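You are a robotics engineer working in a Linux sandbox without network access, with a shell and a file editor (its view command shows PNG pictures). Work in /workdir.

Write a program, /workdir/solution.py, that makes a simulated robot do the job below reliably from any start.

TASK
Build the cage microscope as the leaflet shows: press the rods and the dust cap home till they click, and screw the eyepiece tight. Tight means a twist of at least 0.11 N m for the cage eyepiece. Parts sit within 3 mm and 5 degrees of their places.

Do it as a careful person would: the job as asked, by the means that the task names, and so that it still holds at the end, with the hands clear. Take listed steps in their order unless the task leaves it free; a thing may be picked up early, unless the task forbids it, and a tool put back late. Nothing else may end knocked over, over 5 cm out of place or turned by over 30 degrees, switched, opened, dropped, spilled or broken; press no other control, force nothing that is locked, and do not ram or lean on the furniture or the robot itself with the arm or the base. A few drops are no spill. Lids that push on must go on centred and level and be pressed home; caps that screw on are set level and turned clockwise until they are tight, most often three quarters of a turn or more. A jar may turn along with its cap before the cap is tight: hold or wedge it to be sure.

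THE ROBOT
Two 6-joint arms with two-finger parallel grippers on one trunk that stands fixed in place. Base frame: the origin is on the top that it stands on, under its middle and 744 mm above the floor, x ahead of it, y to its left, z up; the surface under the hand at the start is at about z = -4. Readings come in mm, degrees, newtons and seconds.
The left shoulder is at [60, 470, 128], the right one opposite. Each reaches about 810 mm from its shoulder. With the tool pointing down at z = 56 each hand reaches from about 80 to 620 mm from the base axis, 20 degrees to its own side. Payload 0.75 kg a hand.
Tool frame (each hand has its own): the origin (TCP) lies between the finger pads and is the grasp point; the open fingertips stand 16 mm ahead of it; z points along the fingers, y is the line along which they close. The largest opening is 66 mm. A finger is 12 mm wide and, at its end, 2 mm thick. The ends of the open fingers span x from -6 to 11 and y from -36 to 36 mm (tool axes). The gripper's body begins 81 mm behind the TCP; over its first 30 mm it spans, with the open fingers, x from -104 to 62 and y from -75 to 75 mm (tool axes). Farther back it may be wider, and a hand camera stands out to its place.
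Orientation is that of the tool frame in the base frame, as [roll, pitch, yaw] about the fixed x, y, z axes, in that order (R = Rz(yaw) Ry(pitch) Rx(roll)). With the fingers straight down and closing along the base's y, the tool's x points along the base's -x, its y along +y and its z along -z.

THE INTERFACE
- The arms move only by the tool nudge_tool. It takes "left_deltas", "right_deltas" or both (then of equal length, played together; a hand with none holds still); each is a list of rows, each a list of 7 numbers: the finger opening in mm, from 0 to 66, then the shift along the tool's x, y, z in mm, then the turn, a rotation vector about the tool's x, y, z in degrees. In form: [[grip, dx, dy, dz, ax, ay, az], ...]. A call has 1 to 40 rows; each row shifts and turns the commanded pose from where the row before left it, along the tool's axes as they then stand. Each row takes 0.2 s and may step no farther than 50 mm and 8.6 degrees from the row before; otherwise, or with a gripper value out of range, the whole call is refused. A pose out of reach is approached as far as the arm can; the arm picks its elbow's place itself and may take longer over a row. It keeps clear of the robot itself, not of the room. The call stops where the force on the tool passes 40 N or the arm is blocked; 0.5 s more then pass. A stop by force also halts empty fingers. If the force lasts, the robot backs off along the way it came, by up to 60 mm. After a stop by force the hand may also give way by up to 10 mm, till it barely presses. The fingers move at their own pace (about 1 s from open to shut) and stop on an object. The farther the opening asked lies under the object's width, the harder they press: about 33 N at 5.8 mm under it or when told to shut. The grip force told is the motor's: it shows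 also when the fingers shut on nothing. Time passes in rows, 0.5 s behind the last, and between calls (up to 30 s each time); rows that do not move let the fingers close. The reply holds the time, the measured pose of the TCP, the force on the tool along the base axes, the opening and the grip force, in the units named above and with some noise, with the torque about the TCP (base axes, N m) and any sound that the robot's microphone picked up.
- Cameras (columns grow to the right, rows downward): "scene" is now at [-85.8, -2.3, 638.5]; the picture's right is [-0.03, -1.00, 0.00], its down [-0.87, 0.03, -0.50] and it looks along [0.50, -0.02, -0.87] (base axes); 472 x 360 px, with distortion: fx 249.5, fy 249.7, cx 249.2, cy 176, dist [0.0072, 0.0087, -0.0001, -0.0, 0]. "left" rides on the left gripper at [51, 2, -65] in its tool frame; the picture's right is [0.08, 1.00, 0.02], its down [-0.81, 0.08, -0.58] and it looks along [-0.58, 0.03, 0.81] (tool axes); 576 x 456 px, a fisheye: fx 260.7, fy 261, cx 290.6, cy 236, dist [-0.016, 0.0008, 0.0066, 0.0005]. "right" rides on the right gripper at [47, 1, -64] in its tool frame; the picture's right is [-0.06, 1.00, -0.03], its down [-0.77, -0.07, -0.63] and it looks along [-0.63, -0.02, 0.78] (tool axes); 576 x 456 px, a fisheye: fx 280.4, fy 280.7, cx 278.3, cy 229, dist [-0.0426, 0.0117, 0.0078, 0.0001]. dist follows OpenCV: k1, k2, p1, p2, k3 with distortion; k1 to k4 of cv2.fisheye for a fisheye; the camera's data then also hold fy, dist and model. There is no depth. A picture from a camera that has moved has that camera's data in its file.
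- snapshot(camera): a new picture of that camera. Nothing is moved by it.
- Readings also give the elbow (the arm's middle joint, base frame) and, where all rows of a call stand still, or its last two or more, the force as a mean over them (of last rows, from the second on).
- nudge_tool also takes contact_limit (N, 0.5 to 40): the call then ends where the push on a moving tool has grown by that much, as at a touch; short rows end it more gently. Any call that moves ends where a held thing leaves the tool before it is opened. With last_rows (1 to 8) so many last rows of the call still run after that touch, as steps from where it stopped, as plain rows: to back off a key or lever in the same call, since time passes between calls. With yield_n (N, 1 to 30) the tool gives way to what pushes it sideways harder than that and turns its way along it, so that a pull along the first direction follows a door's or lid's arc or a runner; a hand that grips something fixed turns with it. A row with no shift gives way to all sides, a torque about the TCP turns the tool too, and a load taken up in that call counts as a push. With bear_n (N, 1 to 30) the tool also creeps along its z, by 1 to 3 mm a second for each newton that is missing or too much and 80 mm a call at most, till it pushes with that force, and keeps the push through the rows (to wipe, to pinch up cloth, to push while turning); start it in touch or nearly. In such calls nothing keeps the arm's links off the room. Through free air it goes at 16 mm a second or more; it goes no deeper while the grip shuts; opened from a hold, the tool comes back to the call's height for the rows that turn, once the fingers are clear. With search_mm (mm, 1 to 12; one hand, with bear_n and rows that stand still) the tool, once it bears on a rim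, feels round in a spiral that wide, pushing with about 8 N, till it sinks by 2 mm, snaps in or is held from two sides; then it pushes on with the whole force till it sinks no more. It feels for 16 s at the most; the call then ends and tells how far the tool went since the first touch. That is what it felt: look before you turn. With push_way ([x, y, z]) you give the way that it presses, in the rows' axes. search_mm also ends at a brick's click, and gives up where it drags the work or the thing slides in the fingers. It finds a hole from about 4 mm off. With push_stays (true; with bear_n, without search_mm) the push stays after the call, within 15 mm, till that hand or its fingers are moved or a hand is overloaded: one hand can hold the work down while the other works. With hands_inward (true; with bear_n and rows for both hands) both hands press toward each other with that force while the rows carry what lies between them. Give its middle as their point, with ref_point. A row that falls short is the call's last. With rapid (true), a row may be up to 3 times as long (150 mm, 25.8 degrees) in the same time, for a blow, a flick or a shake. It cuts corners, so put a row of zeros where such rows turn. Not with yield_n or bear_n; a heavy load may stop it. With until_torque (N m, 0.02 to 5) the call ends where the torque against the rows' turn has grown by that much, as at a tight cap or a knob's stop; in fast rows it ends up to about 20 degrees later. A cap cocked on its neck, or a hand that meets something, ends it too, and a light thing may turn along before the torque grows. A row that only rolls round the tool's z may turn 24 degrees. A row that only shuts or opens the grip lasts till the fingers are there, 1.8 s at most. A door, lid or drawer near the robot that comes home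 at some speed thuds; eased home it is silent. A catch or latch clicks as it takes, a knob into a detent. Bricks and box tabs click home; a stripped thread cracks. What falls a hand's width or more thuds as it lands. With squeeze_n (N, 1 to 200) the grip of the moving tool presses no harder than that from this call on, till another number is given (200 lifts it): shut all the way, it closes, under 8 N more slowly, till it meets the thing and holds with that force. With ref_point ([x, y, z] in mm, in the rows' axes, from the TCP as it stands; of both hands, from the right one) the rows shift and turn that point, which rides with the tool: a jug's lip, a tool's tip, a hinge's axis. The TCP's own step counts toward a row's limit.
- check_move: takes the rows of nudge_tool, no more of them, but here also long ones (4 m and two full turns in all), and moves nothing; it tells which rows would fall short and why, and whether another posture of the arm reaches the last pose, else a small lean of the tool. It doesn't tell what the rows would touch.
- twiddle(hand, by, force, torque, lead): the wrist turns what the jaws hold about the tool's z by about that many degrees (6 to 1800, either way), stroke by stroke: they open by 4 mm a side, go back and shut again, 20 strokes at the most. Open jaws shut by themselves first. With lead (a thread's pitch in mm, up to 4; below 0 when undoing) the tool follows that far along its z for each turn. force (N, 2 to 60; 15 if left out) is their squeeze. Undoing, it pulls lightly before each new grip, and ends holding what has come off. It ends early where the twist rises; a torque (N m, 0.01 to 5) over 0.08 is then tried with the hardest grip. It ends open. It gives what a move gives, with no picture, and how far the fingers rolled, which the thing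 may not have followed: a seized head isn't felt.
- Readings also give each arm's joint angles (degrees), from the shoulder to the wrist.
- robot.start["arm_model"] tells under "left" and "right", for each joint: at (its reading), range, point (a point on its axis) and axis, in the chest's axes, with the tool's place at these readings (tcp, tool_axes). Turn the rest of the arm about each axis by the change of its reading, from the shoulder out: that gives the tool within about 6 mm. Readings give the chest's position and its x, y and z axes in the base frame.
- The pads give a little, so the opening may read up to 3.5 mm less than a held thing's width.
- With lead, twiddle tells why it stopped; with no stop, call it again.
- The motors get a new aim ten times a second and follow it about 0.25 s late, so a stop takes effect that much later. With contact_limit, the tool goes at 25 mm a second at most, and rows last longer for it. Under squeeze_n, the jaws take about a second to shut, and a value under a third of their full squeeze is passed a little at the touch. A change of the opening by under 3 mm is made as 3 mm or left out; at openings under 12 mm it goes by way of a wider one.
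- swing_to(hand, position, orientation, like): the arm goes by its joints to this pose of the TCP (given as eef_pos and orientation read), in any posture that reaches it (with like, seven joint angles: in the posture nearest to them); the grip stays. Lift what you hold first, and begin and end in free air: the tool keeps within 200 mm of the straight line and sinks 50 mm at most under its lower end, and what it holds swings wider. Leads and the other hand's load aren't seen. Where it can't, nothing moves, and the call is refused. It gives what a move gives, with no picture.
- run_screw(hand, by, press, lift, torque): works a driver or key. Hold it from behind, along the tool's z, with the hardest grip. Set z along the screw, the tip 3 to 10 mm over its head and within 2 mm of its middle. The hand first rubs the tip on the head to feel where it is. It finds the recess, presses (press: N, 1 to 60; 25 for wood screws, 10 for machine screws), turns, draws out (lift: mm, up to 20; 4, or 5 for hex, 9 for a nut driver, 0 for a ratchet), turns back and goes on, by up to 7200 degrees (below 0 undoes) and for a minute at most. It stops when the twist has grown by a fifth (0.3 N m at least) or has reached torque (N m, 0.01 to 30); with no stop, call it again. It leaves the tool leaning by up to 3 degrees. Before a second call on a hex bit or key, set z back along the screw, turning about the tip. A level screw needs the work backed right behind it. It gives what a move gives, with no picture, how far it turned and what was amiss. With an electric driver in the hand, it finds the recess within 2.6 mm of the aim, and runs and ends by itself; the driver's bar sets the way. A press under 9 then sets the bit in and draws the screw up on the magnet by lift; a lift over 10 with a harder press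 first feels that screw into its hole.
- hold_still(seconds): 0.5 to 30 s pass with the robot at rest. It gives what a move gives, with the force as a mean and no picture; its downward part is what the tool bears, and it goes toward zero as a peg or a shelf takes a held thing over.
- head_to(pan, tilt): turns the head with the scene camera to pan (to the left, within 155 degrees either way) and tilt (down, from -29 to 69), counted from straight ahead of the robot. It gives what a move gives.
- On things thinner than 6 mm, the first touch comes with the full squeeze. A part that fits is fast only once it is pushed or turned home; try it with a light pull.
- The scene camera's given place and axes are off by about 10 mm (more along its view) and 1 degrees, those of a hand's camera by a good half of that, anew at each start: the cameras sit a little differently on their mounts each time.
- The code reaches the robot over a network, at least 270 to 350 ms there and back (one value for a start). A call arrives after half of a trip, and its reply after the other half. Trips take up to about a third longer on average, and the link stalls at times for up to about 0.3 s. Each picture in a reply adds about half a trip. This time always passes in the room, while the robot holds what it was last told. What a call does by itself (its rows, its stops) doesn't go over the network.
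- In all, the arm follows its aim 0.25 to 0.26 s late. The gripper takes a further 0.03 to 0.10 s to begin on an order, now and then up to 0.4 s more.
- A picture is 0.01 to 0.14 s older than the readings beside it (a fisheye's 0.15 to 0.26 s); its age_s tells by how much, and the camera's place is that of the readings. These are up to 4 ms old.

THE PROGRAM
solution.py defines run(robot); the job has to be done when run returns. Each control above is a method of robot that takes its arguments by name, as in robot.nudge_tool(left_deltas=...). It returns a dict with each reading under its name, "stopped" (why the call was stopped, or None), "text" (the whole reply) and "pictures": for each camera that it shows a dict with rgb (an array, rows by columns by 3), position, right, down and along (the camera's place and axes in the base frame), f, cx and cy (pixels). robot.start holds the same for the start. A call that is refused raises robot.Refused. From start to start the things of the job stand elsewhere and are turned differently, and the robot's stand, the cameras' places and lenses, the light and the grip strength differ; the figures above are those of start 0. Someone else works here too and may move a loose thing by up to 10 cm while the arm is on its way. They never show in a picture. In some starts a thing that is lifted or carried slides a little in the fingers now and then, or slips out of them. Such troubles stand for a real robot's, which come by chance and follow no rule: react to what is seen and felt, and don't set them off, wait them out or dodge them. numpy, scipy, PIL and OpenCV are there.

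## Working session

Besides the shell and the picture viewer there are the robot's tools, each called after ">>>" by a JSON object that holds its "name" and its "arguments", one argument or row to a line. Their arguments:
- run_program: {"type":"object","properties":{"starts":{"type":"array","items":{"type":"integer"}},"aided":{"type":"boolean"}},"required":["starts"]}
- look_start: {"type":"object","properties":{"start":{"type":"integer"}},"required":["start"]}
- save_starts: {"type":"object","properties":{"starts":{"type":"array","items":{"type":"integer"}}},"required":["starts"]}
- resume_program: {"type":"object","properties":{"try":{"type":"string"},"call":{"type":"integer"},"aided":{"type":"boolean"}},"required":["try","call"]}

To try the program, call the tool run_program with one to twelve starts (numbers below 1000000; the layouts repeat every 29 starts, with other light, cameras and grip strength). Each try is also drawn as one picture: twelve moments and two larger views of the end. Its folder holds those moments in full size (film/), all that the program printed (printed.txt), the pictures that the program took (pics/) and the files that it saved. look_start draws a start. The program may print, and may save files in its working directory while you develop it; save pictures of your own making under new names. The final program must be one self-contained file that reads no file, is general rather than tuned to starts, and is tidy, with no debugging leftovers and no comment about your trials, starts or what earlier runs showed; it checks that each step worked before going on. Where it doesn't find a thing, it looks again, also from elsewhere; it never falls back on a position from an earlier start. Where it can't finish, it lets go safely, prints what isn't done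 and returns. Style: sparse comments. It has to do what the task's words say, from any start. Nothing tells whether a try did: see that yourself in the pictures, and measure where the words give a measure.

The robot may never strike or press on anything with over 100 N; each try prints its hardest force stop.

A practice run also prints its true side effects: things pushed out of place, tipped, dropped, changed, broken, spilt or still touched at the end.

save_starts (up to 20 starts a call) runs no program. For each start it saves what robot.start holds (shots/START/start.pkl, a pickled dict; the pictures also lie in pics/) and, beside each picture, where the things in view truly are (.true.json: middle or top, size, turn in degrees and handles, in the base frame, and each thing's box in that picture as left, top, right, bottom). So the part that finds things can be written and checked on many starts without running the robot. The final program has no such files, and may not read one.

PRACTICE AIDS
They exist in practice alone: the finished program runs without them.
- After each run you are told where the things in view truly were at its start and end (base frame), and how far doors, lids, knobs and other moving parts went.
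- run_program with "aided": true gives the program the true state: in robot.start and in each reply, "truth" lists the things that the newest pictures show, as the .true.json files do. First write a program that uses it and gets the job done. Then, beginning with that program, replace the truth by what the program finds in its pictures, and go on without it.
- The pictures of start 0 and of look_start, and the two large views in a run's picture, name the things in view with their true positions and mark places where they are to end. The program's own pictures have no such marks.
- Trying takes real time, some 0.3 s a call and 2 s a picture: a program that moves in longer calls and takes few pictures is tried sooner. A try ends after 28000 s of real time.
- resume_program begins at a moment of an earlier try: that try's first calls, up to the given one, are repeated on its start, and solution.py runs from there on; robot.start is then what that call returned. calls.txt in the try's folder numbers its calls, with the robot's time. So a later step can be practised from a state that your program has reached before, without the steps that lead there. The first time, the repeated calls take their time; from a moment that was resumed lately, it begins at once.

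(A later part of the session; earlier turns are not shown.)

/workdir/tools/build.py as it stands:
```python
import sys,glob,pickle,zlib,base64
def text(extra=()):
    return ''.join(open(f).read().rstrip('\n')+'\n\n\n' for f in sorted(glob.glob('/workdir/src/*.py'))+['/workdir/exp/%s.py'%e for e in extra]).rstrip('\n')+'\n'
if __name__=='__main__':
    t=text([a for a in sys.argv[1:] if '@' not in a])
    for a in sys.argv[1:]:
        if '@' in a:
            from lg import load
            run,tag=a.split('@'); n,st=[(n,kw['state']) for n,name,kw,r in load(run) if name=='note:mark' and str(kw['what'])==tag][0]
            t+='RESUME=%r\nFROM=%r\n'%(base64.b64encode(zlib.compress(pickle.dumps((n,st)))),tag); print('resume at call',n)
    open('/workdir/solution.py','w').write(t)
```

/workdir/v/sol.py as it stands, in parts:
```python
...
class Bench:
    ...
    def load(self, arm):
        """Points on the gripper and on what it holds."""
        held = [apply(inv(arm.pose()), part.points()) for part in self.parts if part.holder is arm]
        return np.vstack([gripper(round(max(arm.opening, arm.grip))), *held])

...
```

```bash
cd /workdir && cat tools/off.py tools/lg.py tools/h1.py tools/h2.py tools/i6.py tools/tr.sh tools/dr.sh; df -h /workdir | tail -1
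```

```text
import sys,time; sys.path[:0]=['/workdir/tools','/workdir/v']
import build,os; open('/workdir/v/sol%d.tmp'%os.getpid(),'w').write(build.text()); os.rename('/workdir/v/sol%d.tmp'%os.getpid(),'/workdir/v/sol.py')
import sol; from sol import *
from lg import *
np.set_printoptions(suppress=True,precision=2,linewidth=220)
NAMES={'cage base':'base','lamp puck':'lamp','cage plate':'plate','target cell':'target cell','short spacer tube':'short tube','objective cell':'objective','long spacer tube':'long tube','head plate':'head plate','cage eyepiece':'eyepiece','dust cap':'dust cap','rod stand':'rod stand','cage rod':'rod'}
class Fake:
    def __init__(s,st): s.start={**st,'pictures':{c:dec(p) for c,p in st['pictures'].items()}}
def arms_of(run):
    f=Fake(load(run)[0][3]); return {h:Arm(f,h) for h in ('left','right')}
def pic_of(arms,s):
    a=arms[s['h']]; a.read(s['r']); p=Picture(a,s['pic']); p.tag=s['tag']; p.rgb=s['pic']['rgb']; p.truth=s['truth']; return p
def all_truth(run):
    th={}
    for n,name,kw,r in load(run):
        for t in r.get('truth',[]):
            if t['name'] in NAMES and not any(u['name']==t['name'] and norm(np.subtract(u['centre'],t['centre']))<(20 if t['name'] in('cage rod','cage plate') else 1e4) for u in th.values()): th[len(th)]=t
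    return list(th.values())
def draw(p,parts,k=1,others=(),im=None,col=(255,0,255),box=None,gam=.7):
    x0,y0,w,h=box or (0,0,576,456)
    if im is None:
        src=getattr(p,'rgb',p.image); M=np.array([[k,0,-x0*k+(k-1)/2],[0,k,-y0*k+(k-1)/2]],float)
        im=cv2.warpAffine((255*(src/255.)**gam).astype(np.uint8),M,(int(w*k),int(h*k)),flags=cv2.INTER_CUBIC)
    for part in parts:
        for u in p.outline(part,others)[1]: cv2.circle(im,tuple(int(v) for v in ((u-[x0,y0]+.5)*k-.5)*16),14,col,-1,cv2.LINE_AA,4)
    return im
def around(p,part,size=420,others=(),pad=1.25,gam=.7):
    u=p.outline(part)[1]
    if not len(u): return np.zeros((size,size,3),np.uint8)
    c=(u.min(0)+u.max(0))/2; w=np.ptp(u,axis=0).max()*pad+10
    return draw(p,[part],size/w,others,box=(c[0]-w/2,c[1]-w/2,w,w),gam=gam)
def calibrated(st,run=None):
    run=run or f'/workdir/runs/011_start{st}'; arms=arms_of(run)
    E,Part.scale,pp,F=pickle.load(open(f'/workdir/v/cal{st}.pkl','rb'))
    for a,e in zip(arms.values(),E): a.errors=e
    return list(arms.values()),[pic_of(arms,s) for s in snaps(run) if s['h']!='scene'],[Part(n,T) for n,T in pp]
class J0: pass
def job_of(st):
    job=Job.__new__(Job); Part.scale=st['scale']; job.arms=[Arm.__new__(Arm),Arm.__new__(Arm)]
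    for a,o,d in zip(job.arms,job.arms[::-1],st['arms']): vars(a).update(copy.deepcopy(d),other=o)
    job.parts=[Part(n,T.copy()) for n,T,_ in st['parts']]
    for p,(_,_,h) in zip(job.parts,st['parts']): p.holder=None if h is None else job.arms[h=='right'] if isinstance(h,str) else job.parts[h]
    if job.named('base'): job.base=job.named('base')[0]; job.stand=job.named('rod stand')[0]; job.built=[job.parts[i] for i in st.get('built',[])]
    job.tried=[]; job.room=st['room'].astype(np.float32) if 'room' in st else np.full(ROOM.shape[:3],99.,np.float32)
    return job
_L={}
def moment(run,n,after=True):
    """job state and picture of snapshot call n (after the fits on it)"""
    L=_L.setdefault(run,None) or load(run); _L[run]=L
    st=[kw['state'] for m,name,kw,r in L if name=='note:snap' and m==n-1][0]
    kw,r=[(kw,r) for m,name,kw,r in L if name=='snapshot' and m==n][0]
    job=job_of(st); arm=job.arms[kw['camera']=='right']; d=dec(r['pictures'][kw['camera']]); p=Picture(arm,d); p.rgb=d['rgb']; p.truth=r.get('truth'); p.n=n
    f=[kw['state'] for m,name,kw,r in L if name=='note:fit' and kw['pic']==n]
    if after and f:
        job=job_of(f[-1]); p.arm=job.arms[kw['camera']=='right']
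    return job,p
import pickle,cv2,numpy as np,glob,os
def find(run):
    if os.path.isdir(str(run)): return run
    return sorted(glob.glob(f'/workdir/runs/{int(run):03d}_*'))[0]
def load(run):
    p=glob.glob(find(run)+'/**/log.pkl',recursive=True)[0]; out=[]
    with open(p,'rb') as f:
        while True:
            try: out.append(pickle.load(f))
            except Exception: break
    return out
def dec(p): 
    return {**p,'rgb':cv2.imdecode(p['rgb'],1)} if p['rgb'].ndim<3 else p
def sheet(ims,cols,path,labels=None):
    h=max(i.shape[0] for i in ims);w=max(i.shape[1] for i in ims);rows=-(-len(ims)//cols)
    M=np.zeros((rows*h,cols*w,3),np.uint8)
    for k,i in enumerate(ims):
        y,x=k//cols*h,k%cols*w; M[y:y+i.shape[0],x:x+i.shape[1]]=i if i.ndim==3 else i[...,None]
        if labels:
            cv2.putText(M,str(labels[k]),(x+3,y+14),0,0.45,(0,0,0),3); cv2.putText(M,str(labels[k]),(x+3,y+14),0,0.45,(255,255,0),1)
    cv2.imwrite(path,M[...,::-1])
def snaps(run):
    out=[];tag='';last=None
    for n,name,kw,r in load(run):
        if name=='note:snap': tag=kw['what']
        elif name=='snapshot': out.append(dict(n=n,tag=tag,h=kw['camera'],pic=dec(list(r['pictures'].values())[0]),r=last,truth=r.get('truth')))
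        elif 'left_eef_pos' in r: last=r
    return out
# h1.py RUN from to name : calls with the true place of the named things
from off import *
run,a,b,name=sys.argv[1],int(sys.argv[2]),int(sys.argv[3]),sys.argv[4]
for n,nm,kw,r in load(run):
    if a<=n<=b and 'left_opening' in r:
        h=kw.get('hand') or ('left' if 'left_deltas' in kw else 'right')
        print(n,nm[:5],len(kw.get(h+'_deltas',[])),r['time_s'],h[0],r[h+'_opening'],r[h+'_eef_pos'],r[h+'_contact_force'],[(t['centre'],t['tilt']) for t in sorted(r.get('truth',[]),key=lambda t:norm(np.subtract(t['centre'],r[h+'_eef_pos']))) if name in t['name']][:int(sys.argv[5]) if len(sys.argv)>5 else 1])
# h2.py RUN name n,n,n : offline search with these snapshots
from off import *
def search(run,name,ns,show=True,count=7):
    M=[moment(run,n,False) for n in ns]; job=M[-1][0]; pics=[m[1] for m in M]
    cand=[p for p in job.named(name) if p not in job.built]; part=min(cand,key=lambda p:(p.holder is not None,abs(p.middle()[2]-10)))
    known=[p for p in job.parts if p is not part]
    th={tuple(t['centre']):t['tilt'] for p in pics for t in p.truth or [] if NAMES.get(t['name'])==name and min(norm(k.middle()-t['centre']) for k in known)>13}
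    print('true',th,'last',part.middle())
    x,y,_=part.middle(); t=time.time(); pics=[p.without(known) for p in pics]
    places=BENCH[::2,::2] if len(ns)>10 else grid(*[np.arange(v-240,v+240,3) for v in(x,y)])
    out=[]; room=[kw['state']['room'] for m,nm,kw,r in load(run) if nm=='note:mark'][0]
    for place in strays(pics,SHAPES[name],known,room,places,count):
        b=best_views(pics,place,4); s,p=tumbled(b,name,place,known); out.append((s,p,b)); print(place.round(),round(s,2),p.middle().round(1),round(p.tilt(),1),round(time.time()-t,1))
    s,p,b=max(out,key=lambda o:o[0])
    if show: sheet([around(q,p,320,known,1.6) for q in b],4,'/workdir/v/a.png',[q.n for q in b])
if __name__=='__main__': search(sys.argv[1],sys.argv[2],[int(v) for v in sys.argv[3].split(',')],count=int(sys.argv[4]) if len(sys.argv)>4 else 7)
# believed foot relative to the hole (along the tool's heading, across, up) at hover and after sinking, for leaning rods
from off import *
import glob,re
for run in sorted(sum((glob.glob(f'/workdir/runs/{r}*') for r in sys.argv[1:]),[])):
    txt=open(run+'/dev.txt').read(); S={int(n) for n in re.findall(r'\[(\d+)\]   sink rod',txt)}; job=None; out=[]; last=None; prevL=None
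    for n,name,kw,r in load(run):
        if name.startswith('note') and 'state' in kw and kw['state']['parts']: st=kw['state']; job=None
        elif 'left_eef_pos' in r and (n in S or n+1 in S):
            job=job_of(st); rod=[p for p in job.parts if p.holder in job.arms][0]; a=rod.holder; a.read(r)
            T=a.pose()
            if T[2,2]<-.85: continue
            if n+1 in S:
                m=re.search(r'\[%d\]   sink rod \[([^\]]*)\]'%(n+1),txt); P=apply(job.base.frame(),np.array(m[1].split(),float)); T0=T; continue
            foot=apply(inv(T),P); R=rot(z=heading(T[:3,2]))[:3,:3]
            holes=apply(job.base.frame(),np.c_[20*CORNERS,[24]*4]); h=holes[norm(holes-P,axis=1).argmin()]
            a0=(apply(T0,foot)-h)@R; a1=(P-h)@R
            if last is None or n-last>60: out.append(f'\n {run[-7:]} {n}:')
            last=n; out.append(f'({a0[0]:.1f},{a0[1]:.1f}>{a1[0]:.1f},{a1[1]:.1f},{a1[2]:.1f})')
    print(*out,end='')
#!/bin/bash
# tr.sh RUN : troubles of all starts
for d in /workdir/runs/$1_start*; do echo "== $(basename $d)"; grep -E "TROUBLE|CRASH|END|Error" $d/dev.txt | grep -v "torque grew" | sed 's/run carry_out//; s/carry_out //; s/build_in //; s/stopped in row//' | cut -c1-${2:-130} | head -${3:-9}; done
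#!/bin/bash
# dr.sh RUN : drops and what followed
for d in /workdir/runs/$1_start${2:-*}; do [ -f $d/dev.txt ] || continue; echo "== $(basename $d)"; python3 - $d/dev.txt <<'PY'
import sys,re
L=open(sys.argv[1]).read().split('\n'); on=False; last=None; prev=None
for l in L:
    if 'torque grew' in l or 'on purpose' in l or ' ! ' in l: continue
    if 'DROPPING' in l or 'TROUBLE' in l: on=True
    if 'tumbled' in l: last=l; continue
    if re.search('CRASH|END|Error',l) or on and re.search(r'DROPPING|TROUBLE|\] take |\] done',l):
        if last and on: print('   ',re.sub(r'\s+',' ',last.split(']',2)[2]))
        if 'DROPPING' in l: l=re.sub(r"\[\('([a-z ]+)'.*\]\), \(",r'\1 ',l)
        if '] take' in l: l=re.sub(r' \[.*','',l)
        if '] done' in l: l=l.split(' [')[0]; on=False
        l=re.sub(r'stopped in row \d+ |; the commanded.*<|run |carry_out |build_in |follow send command|\(the readings.*<','',l)
        if l.split(']')[-1]!=prev: print(l[:120])
        prev=l.split(']')[-1]
    if '] take' in l or 'TROUBLE' in l or 'mark' in l: last=None
PY
done
/dev/vda        252G   11G   71G  13% /
```

```bash
cd /workdir/tools && cat > j1.py <<'E'
# draws of the base: calls between the stock mark and mark 0
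from off import *
import glob
for run in sorted(sum((glob.glob(f'/workdir/runs/{r}*') for r in sys.argv[1:]),[])):
    L=load(run); m=[n for n,nm,kw,r in L if nm=='note:mark']
    if len(m)<2 or m[1]==m[0]: continue
    print(run)
    for n,nm,kw,r in L:
        if m[0]<n<=m[1] and 'left_opening' in r:
            h=kw.get('hand') or ('left' if 'left_deltas' in kw else 'right')
            if r[h+'_opening']<10 and r[h+'_eef_pos'][2]<40 and len(kw.get(h+'_deltas',[]))>2: print(' ',n,len(kw.get(h+'_deltas',[])),h[0],r[h+'_eef_pos'],r[h+'_contact_force'],[(t['centre'],t['yaw']) for t in r.get('truth',[]) if t['name']=='cage base'])
E
python3 j1.py 030 032_start41 | awk '/workdir/{print;next}{print}' | tail -70
```

```text
/workdir/runs/032_start41
  86 3 l [407.3, 19.0, 39.6] [2.6, -2.0, 1.7] [([488.0, 38.0, 5.0], 78.0)]
  88 4 l [408.4, 18.6, 32.0] [1.2, -1.8, 2.8] [([488.0, 38.0, 5.0], 78.0)]
  89 4 l [408.0, 19.1, 29.0] [1.2, -2.0, 2.1] [([488.0, 38.0, 5.0], 78.0)]
  90 4 l [407.5, 19.8, 24.3] [2.7, -2.3, 1.9] [([488.0, 38.0, 5.0], 78.0)]
  93 5 l [408.0, 19.4, 32.4] [1.3, -2.0, 2.2] [([488.0, 38.0, 5.0], 78.0)]
  94 4 l [408.3, 18.8, 29.5] [0.0, -1.7, 2.7] [([488.0, 38.0, 5.0], 78.0)]
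  95 4 l [408.3, 18.7, 25.6] [0.1, -1.2, 2.1] [([488.0, 38.0, 5.0], 78.0)]
  96 18 l [368.4, 46.3, 25.4] [6.8, -8.5, -0.9] [([488.0, 38.0, 5.0], 78.0)]
  97 4 l [375.3, 42.0, 25.2] [-4.0, 4.1, 0.2] [([488.0, 38.0, 5.0], 78.0)]
  156 4 l [485.1, 41.3, 30.1] [-0.5, 1.2, 2.5] [([488.0, 38.0, 5.0], 78.0)]
  157 3 l [484.6, 42.2, 24.3] [-5.9, 7.3, 0.5] [([488.0, 38.0, 5.0], 78.0)]
  161 4 l [486.3, 39.2, 30.8] [-7.3, 7.8, 0.1] [([488.0, 38.0, 5.0], 78.0)]
  162 5 l [488.2, 38.3, 31.4] [0.0, -1.5, 2.2] [([488.0, 38.0, 5.0], 78.0)]
  163 6 l [488.0, 38.4, 26.1] [1.3, -1.1, 1.1] [([488.0, 38.0, 5.0], 78.0)]
  166 4 l [486.6, 39.7, 32.5] [-5.6, 6.2, 0.1] [([488.0, 38.0, 5.0], 78.0)]
  167 5 l [487.8, 38.7, 30.5] [-1.9, 3.8, 1.3] [([488.0, 38.0, 5.0], 78.0)]
  168 6 l [487.3, 39.6, 24.9] [1.7, -3.4, 1.6] [([488.0, 38.0, 5.0], 78.0)]
  169 3 l [485.3, 40.0, 39.8] [0.0, 0.6, -3.6] [([488.0, 38.0, 5.0], 78.0)]
  171 4 l [486.2, 41.0, 29.7] [-0.2, -1.1, 1.7] [([488.0, 38.0, 5.0], 78.0)]
  172 5 l [486.6, 41.2, 28.2] [1.6, -1.8, 1.9] [([488.0, 38.0, 5.0], 78.0)]
  173 4 l [486.6, 41.3, 25.4] [2.5, -1.8, 2.5] [([488.0, 38.0, 5.0], 78.0)]
  176 4 l [485.7, 39.2, 31.8] [0.3, 0.7, 1.7] [([488.0, 38.0, 5.0], 78.0)]
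  177 7 l [486.8, 40.9, 27.2] [2.2, -1.5, 1.6] [([488.0, 38.0, 5.0], 78.0)]
  178 5 l [486.2, 41.3, 25.7] [1.5, -0.3, 2.3] [([488.0, 38.0, 5.0], 78.0)]
  179 19 l [441.5, 37.5, 33.5] [6.6, -6.0, 3.4] [([488.0, 38.0, 5.0], 79.0)]
  180 5 l [442.8, 34.6, 33.7] [-6.3, 8.9, 5.7] [([488.0, 38.0, 5.0], 79.0)]
```

```bash
cd /workdir/tools && python3 j1.py 025 026 027 028 029 031 | awk '/workdir/{print;next}{if($2>8)print}' | tail -40; python3 h1.py /workdir/runs/032_start41 60 86 'cage base' | cut -c1-170
```

```text
/workdir/runs/025_start3
60 nudge 2 130.5 r 66.0 [197.4, -199.6, 237.5] [1.1, -2.1, -2.5] [([413.0, 18.0, 5.0], 0)]
61 swing 0 131.6 r 66.0 [197.4, -199.4, 237.9] [-0.5, 0.4, -0.9] [([413.0, 18.0, 5.0], 0)]
63 nudge 33 139.9 r 66.0 [249.7, -384.1, 236.8] [3.0, 0.2, 1.7] [([413.0, 18.0, 5.0], 0)]
64 swing 0 141.0 r 66.0 [249.5, -384.5, 236.9] [0.6, 1.3, 0.3] [([413.0, 18.0, 5.0], 0)]
66 nudge 19 146.4 r 66.0 [422.3, -332.4, 247.3] [-7.5, -1.7, -2.9] [([413.0, 18.0, 5.0], 0)]
67 swing 0 147.4 r 66.0 [422.5, -332.7, 247.1] [1.2, -0.4, -0.4] [([413.0, 18.0, 5.0], 0)]
69 nudge 11 181.1 r 66.0 [365.0, -214.7, 106.5] [4.9, 3.8, 0.0] [([413.0, 18.0, 5.0], 0)]
70 nudge 2 182.5 r 66.0 [365.8, -216.2, 106.0] [5.5, 3.8, -0.2] [([413.0, 18.0, 5.0], 0)]
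71 swing 0 183.6 r 66.0 [366.1, -216.2, 105.7] [0.4, 0.6, -1.0] [([413.0, 18.0, 5.0], 0)]
73 nudge 25 190.4 r 66.0 [339.6, -239.8, 106.8] [4.7, 2.5, 0.2] [([413.0, 18.0, 5.0], 0)]
74 swing 0 191.4 r 66.0 [339.8, -239.7, 106.8] [-0.6, -1.0, -0.2] [([413.0, 18.0, 5.0], 0)]
76 nudge 18 196.8 r 66.0 [321.0, -207.3, 105.4] [-3.1, -3.4, -0.7] [([413.0, 18.0, 5.0], 0)]
77 swing 0 198.0 r 66.0 [321.0, -207.3, 105.4] [-0.3, -0.9, -1.4] [([413.0, 18.0, 5.0], 0)]
79 nudge 19 212.8 r 66.0 [336.0, -469.4, 265.6] [0.3, 0.6, -3.2] [([413.0, 18.0, 5.0], 0)]
80 swing 0 213.9 r 66.0 [335.6, -469.7, 265.7] [-1.5, 0.1, -1.4] [([413.0, 18.0, 5.0], 0)]
81 nudge 40 223.6 l 66.0 [398.5, 66.2, 220.1] [-0.8, 2.1, -1.0] [([413.0, 18.0, 5.0], 0)]
82 nudge 3 225.0 l 66.0 [385.8, 47.3, 210.4] [-6.7, 8.1, -3.4] [([413.0, 18.0, 5.0], 0)]
83 nudge 9 227.7 l 66.0 [409.6, 19.5, 55.2] [0.6, -0.6, 2.4] [([474.0, 34.0, 5.0], 0)]
84 swing 0 228.7 l 66.0 [408.9, 20.8, 54.4] [-5.1, 5.2, -1.5] [([488.0, 38.0, 5.0], 0)]
85 nudge 2 230.8 l 0.0 [410.0, 19.5, 54.5] [4.0, -5.1, 0.0] [([488.0, 38.0, 5.0], 0)]
86 nudge 3 232.3 l 0.0 [407.3, 19.0, 39.6] [2.6, -2.0, 1.7] [([488.0, 38.0, 5.0], 0)]Traceback (most recent call last):
  File "/workdir/tools/j1.py", line 5, in <module>
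    L=load(run); m=[n for n,nm,kw,r in L if nm=='note:mark']
  File "/workdir/tools/lg.py", line 6, in load
    p=glob.glob(find(run)+'/**/log.pkl',recursive=True)[0]; out=[]
      ~~~~~~~~~~~~~~~~~~~~~~~~~~~~~~~~~~~~~~~~~~~~~~~~~^^^
IndexError: list index out of range
```

```bash
cd /workdir/tools && sed -i 's/^    L=load(run); m=/    if not os.path.exists(run+"\/log.pkl"): continue\n    L=load(run); m=/' j1.py && python3 j1.py 026 027 028 029 031 | awk '/workdir/{print;next}{if($2>8)print}' | tail -40; cat h11.py
```

```text
/workdir/runs/027_start12
  88 18 l [381.9, 47.4, 31.4] [13.9, -12.7, -1.2] [([393.0, 35.0, 5.0], 90.0)]
  125 9 l [380.2, 40.1, 30.7] [11.9, -14.2, -1.2] [([392.0, 36.0, 5.0], 91.0)]
/workdir/runs/028_start12
  103 18 l [372.7, 48.4, 32.7] [6.5, -7.0, 2.0] [([398.0, 31.0, 5.0], 90.0)]
  166 12 l [379.5, 42.2, 31.7] [13.3, -15.1, 0.0] [([392.0, 38.0, 5.0], 90.0)]
# h11.py RUN from to name : distinct true places of the named things
from lg import *
import sys
run,a,b,name=sys.argv[1],int(sys.argv[2]),int(sys.argv[3]),sys.argv[4]; seen={}; sn=[]
for n,nm,kw,r in load('/workdir/runs/'+run):
    if a<=n<=b and 'truth' in r:
        if nm=='snapshot': sn.append(n)
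        for t in r['truth']:
            if name in t['name']: seen.setdefault((tuple(t['centre']),t['tilt']),[]).append(n)
print(run,[(k,v[0],v[-1]) for k,v in seen.items()][-int(sys.argv[5]) if len(sys.argv)>5 else -4:],'snaps',sn[:12])
```

```bash
cd /workdir/tools && for d in /workdir/runs/030_start*; do awk '/mark 12/{f=1} f&&/fit base/{printf "%s ",$4} END{print ""}' $d/dev.txt; done; grep -h "take lamp" /workdir/runs/0{28,30,31,32}_start*/dev.txt | awk '{print $8}' | sort | uniq -c
```

```text
0.76 0.62 0.76 0.64 
0.81 0.63 0.73 0.63 
0.78 0.58 0.82 0.65 
0.72 0.65 0.78 0.78 0.68 
0.81 0.57 0.77 0.66 
0.7 0.64 0.74 0.75 0.66 
0.72 0.58 0.79 0.61 
0.73 0.66 0.67 0.63 
0.83 0.6 0.71 0.63 
0.77 0.61 0.71 0.67 
0.84 0.63 0.77 0.65 
0.69 0.63 0.76 0.63 
      1 -135
      1 -15
     29 0
      6 15
      9 30
     10 42
      1 53
```

```bash
cd /workdir/tools && bash dr.sh 032 41; bash dr.sh 032 52; bash dr.sh 032 59; grep -n "tumbled rod" /workdir/runs/032_start{41,52,59}/dev.txt | cut -c15-150 | head -60
```

```text
== 032_start41
[283] DROPPING rod [325.0, 126.0, 203.0], 22.0, 3))]
     -0.35 [602. 194. 92.] 29 cpu 161
[358] take rod left cost 8.46 lean 53
[369] TROUBLE the fingers are not at the rod < fetch take
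     0.73 [581. -4. 7.] 86 cpu 185
[434] take rod left cost 14.75 lean 45
[446] TROUBLE the rod is not where it was < fetch take confirm
     0.71 [ 342. -217. 14.] 90 cpu 262
[627] TROUBLE the rod cannot be reached < fetch feasible
[700] END 1 real 1956 cpu 276
== 032_start52
[140] DROPPING rod [257.0, 53.0, 111.0], -100.0, 2))]
     0.8 [504. -45. 12.] 83 cpu 181
[214] take rod right cost 13.74 lean 45
[228] TROUBLE the rod is not where it was < fetch take confirm
     0.79 [546. 4. 3.] 90 cpu 233
[292] take rod left cost 16.18 lean 45
[306] TROUBLE the rod is not where it was < fetch take confirm
     0.61 [ 316. -195. 15.] 90 cpu 312
[491] take rod left cost 16.12 lean 45
[501] TROUBLE the fingers are not at the rod < fetch take
[537] take rod left cost 17.55 lean 106
[557] TROUBLE the fingers are not at the rod < fetch take
[588] take rod left cost 16.77 lean 53
[605] TROUBLE the fingers are not at the rod < fetch take
[609] END 1 real 1978 cpu 358
== 032_start59
[140] DROPPING rod [236.0, 120.0, 133.0], -87.0, 2))]
     0.64 [215. 157. 24.] 68 cpu 142
[201] take rod right cost 5.26 lean 36
[214] TROUBLE the fingers are not at the rod < fetch take
     0.63 [216. 160. 24.] 68 cpu 167
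[278] take rod left cost 4.82 lean 61
[317] done rod
[326] TROUBLE the fingers are not at the rod < fetch take
[364] take rod left cost 0.52 lean 12
[378] DROPPING rod [190.0, 119.0, 118.0], -90.0, 4))]
     0.72 [515. -3. 3.] 90 cpu 236
[534] take rod left cost 16.26 lean 45
[552] TROUBLE the rod is not where it was < fetch take confirm
     0.62 [ 92. -199. 15.] 90 cpu 284
[702] take rod right cost 16.85 lean 45
[718] TROUBLE the rod is not where it was < fetch take confirm
     0.64 [104. 359. 3.] 90 cpu 423
[1075] TROUBLE the rod is not to be found < recover locate seek
[1077] END 2 real 2754 cpu 423
032_start41/dev.txt:57:[341]   tumbled rod [332, 335, 341, 324] 0.28 [300. 353.  33.] 96 cpu 154
032_start41/dev.txt:58:[341]   tumbled rod [335, 332, 341, 324] 0.34 [268. 428.   8.] 82 cpu 155
032_start41/dev.txt:59:[341]   tumbled rod [317, 332, 324, 341] 0.74 [586. 187.  55.] 30 cpu 157
032_start41/dev.txt:60:[358]   tumbled rod [348, 353, 358] -0.35 [602. 194.  92.] 29 cpu 161
032_start41/dev.txt:71:[420]   tumbled rod [408, 416, 405, 412] 0.41 [411. 363.  27.] 62 cpu 176
032_start41/dev.txt:72:[420]   tumbled rod [416, 408, 405, 412] 0.42 [437. 421.  18.] 76 cpu 177
032_start41/dev.txt:73:[420]   tumbled rod [408, 416, 405, 412] 0.49 [412. 354.  34.] 61 cpu 179
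032_start41/dev.txt:74:[420]   tumbled rod [416, 408, 405, 420] 0.67 [571.  98.   3.] 90 cpu 181
032_start41/dev.txt:75:[434]   tumbled rod [424, 429, 434] 0.73 [581.  -4.   7.] 86 cpu 185
032_start41/dev.txt:86:[507]   tumbled rod [493, 507, 486, 499] 0.29 [427. 160.  11.] 84 cpu 211
032_start41/dev.txt:87:[507]   tumbled rod [499, 486, 480, 493] -0.38 [360. 400.  25.] 84 cpu 213
032_start41/dev.txt:88:[507]   tumbled rod [486, 499, 493, 507] 0.3 [406. 139.  30.] 52 cpu 214
032_start41/dev.txt:89:[507]   tumbled rod [499, 486, 480, 493] 0.46 [358. 427.  12.] 82 cpu 215
032_start41/dev.txt:90:[507]   tumbled rod [486, 499, 493, 507] 0.32 [419.  73.  46.] 35 cpu 217
032_start41/dev.txt:91:[507]   tumbled rod [499, 486, 480, 493] -0.44 [365. 405.  23.] 78 cpu 218
032_start41/dev.txt:92:[507]   tumbled rod [486, 499, 480, 493] 0.32 [422.  75.  45.] 47 cpu 219
032_start41/dev.txt:93:[507]   tumbled rod [499, 486, 480, 493] 0.46 [364. 437.   8.] 89 cpu 221
032_start41/dev.txt:94:[507]   tumbled rod [480, 486, 499, 493] 0.1 [487. -29.  59.] 22 cpu 223
032_start41/dev.txt:95:[507]   tumbled rod [493, 507, 499, 486] 0.29 [461. 173.   3.] 90 cpu 225
032_start41/dev.txt:96:[507]   tumbled rod [480, 493, 507, 486] 0.66 [ 615. -129.    9.] 88 cpu 226
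032_start41/dev.txt:97:[507]   tumbled rod [499, 486, 480, 493] 0.35 [374. 457.   3.] 90 cpu 228
032_start41/dev.txt:98:[507]   tumbled rod [507, 480, 493, 486] 0.26 [593.  27.  19.] 83 cpu 229
032_start41/dev.txt:99:[507]   tumbled rod [480, 486, 499, 507] -0.6 [558.  77. 141.] 44 cpu 231
032_start41/dev.txt:100:[522]   tumbled rod [514, 517, 522] 0.78 [612. -93.   3.] 90 cpu 235
032_start52/dev.txt:48:[193]   tumbled rod [186, 182, 175, 193] -0.34 [112. 332.  24.] 86 cpu 170
032_start52/dev.txt:49:[193]   tumbled rod [182, 186, 175, 193] 0.54 [331. 317.  15.] 76 cpu 171
032_start52/dev.txt:50:[193]   tumbled rod [182, 175, 193, 168] 0.19 [341. 113.  39.] 58 cpu 173
032_start52/dev.txt:51:[193]   tumbled rod [168, 175, 193, 182] 0.66 [321.  36.  31.] 85 cpu 174
032_start52/dev.txt:52:[193]   tumbled rod [168, 175, 193, 182] 0.71 [500.  40.   3.] 90 cpu 176
032_start52/dev.txt:53:[214]   tumbled rod [201, 207, 214] 0.8 [504. -45.  12.] 83 cpu 181
032_start52/dev.txt:64:[278]   tumbled rod [254, 271, 262, 265] 0.08 [316.  53.  13.] 87 cpu 210
032_start52/dev.txt:65:[278]   tumbled rod [265, 262, 278, 271] 0.78 [543.  36.   3.] 90 cpu 212
032_start52/dev.txt:66:[278]   tumbled rod [265, 271, 254, 262] 0.31 [576. 121.  94.] 41 cpu 213
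032_start52/dev.txt:67:[278]   tumbled rod [271, 254, 262, 265] 0.29 [313.  43.  21.] 84 cpu 215
032_start52/dev.txt:68:[278]   tumbled rod [271, 262, 278, 254] 0.22 [349.  29. 105.] 57 cpu 216
032_start52/dev.txt:69:[278]   tumbled rod [265, 262, 278, 254] 0.26 [324. -48.   3.] 90 cpu 217
032_start52/dev.txt:70:[278]   tumbled rod [254, 271, 262, 265] 0.36 [324. -64.   9.] 82 cpu 219
032_start52/dev.txt:71:[278]   tumbled rod [265, 278, 262, 271] 0.5 [629. 137.   3.] 90 cpu 220
032_start52/dev.txt:72:[278]   tumbled rod [254, 262, 265, 271] 0.29 [341. 277.  27.] 87 cpu 222
032_start52/dev.txt:73:[278]   tumbled rod [254, 265, 278, 262] 0.19 [ 611. -273.   63.] 0 cpu 223
032_start52/dev.txt:74:[278]   tumbled rod [265, 278, 262, 254] 0.28 [ 617. -316.   14.] 88 cpu 225
032_start52/dev.txt:75:[278]   tumbled rod [271, 262, 278, 265] 0.44 [327. -66.  19.] 72 cpu 226
032_start52/dev.txt:76:[278]   tumbled rod [278, 262, 265, 271] 0.6 [537.  47.   3.] 90 cpu 228
032_start52/dev.txt:77:[278]   tumbled rod [271, 254, 262, 265] 0.23 [328. -45.  77.] 87 cpu 229
032_start52/dev.txt:78:[292]   tumbled rod [282, 288, 292] 0.79 [546.   4.   3.] 90 cpu 233
032_start52/dev.txt:89:[368]   tumbled rod [354, 368, 341, 347] 0.4 [361.  38.  39.] 48 cpu 261
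032_start52/dev.txt:90:[368]   tumbled rod [354, 368, 341, 347] 0.27 [263. -91.  16.] 80 cpu 262
032_start52/dev.txt:91:[368]   tumbled rod [354, 368, 361, 341] 0.29 [379.  43.  49.] 47 cpu 264
032_start52/dev.txt:92:[368]   tumbled rod [354, 368, 341, 347] -0.45 [ 244. -237.   55.] 68 cpu 265
032_start52/dev.txt:93:[368]   tumbled rod [368, 354, 341, 347] 0.46 [284. -61.  32.] 74 cpu 266
032_start52/dev.txt:94:[368]   tumbled rod [354, 368, 341, 347] -0.34 [ 233. -273.   41.] 61 cpu 267
032_start52/dev.txt:95:[368]   tumbled rod [354, 368, 341, 347] 0.8 [602.  65.   3.] 90 cpu 269
032_start52/dev.txt:96:[368]   tumbled rod [361, 347, 341, 354] 0.37 [355. 124.  29.] 68 cpu 271
032_start52/dev.txt:97:[368]   tumbled rod [347, 361, 341, 354] 0.3 [434. 334.  23.] 87 cpu 272
032_start52/dev.txt:98:[368]   tumbled rod [354, 368, 341, 347] -0.32 [ 294. -154.   82.] 82 cpu 273
032_start52/dev.txt:99:[368]   tumbled rod [347, 361, 341, 354] 0.28 [442. 368.   3.] 90 cpu 274
032_start52/dev.txt:100:[368]   tumbled rod [361, 347, 341, 354] 0.41 [357.  99.  54.] 69 cpu 275
032_start52/dev.txt:101:[368]   tumbled rod [354, 368, 341, 361] 0.26 [588. -88.  27.] 75 cpu 277
032_start52/dev.txt:102:[368]   tumbled rod [341, 347, 354, 361] 0.31 [ 326. -102.  113.] 68 cpu 278
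032_start52/dev.txt:103:[384]   tumbled rod [371, 378, 384] 0.82 [599.  45.   6.] 90 cpu 282
```

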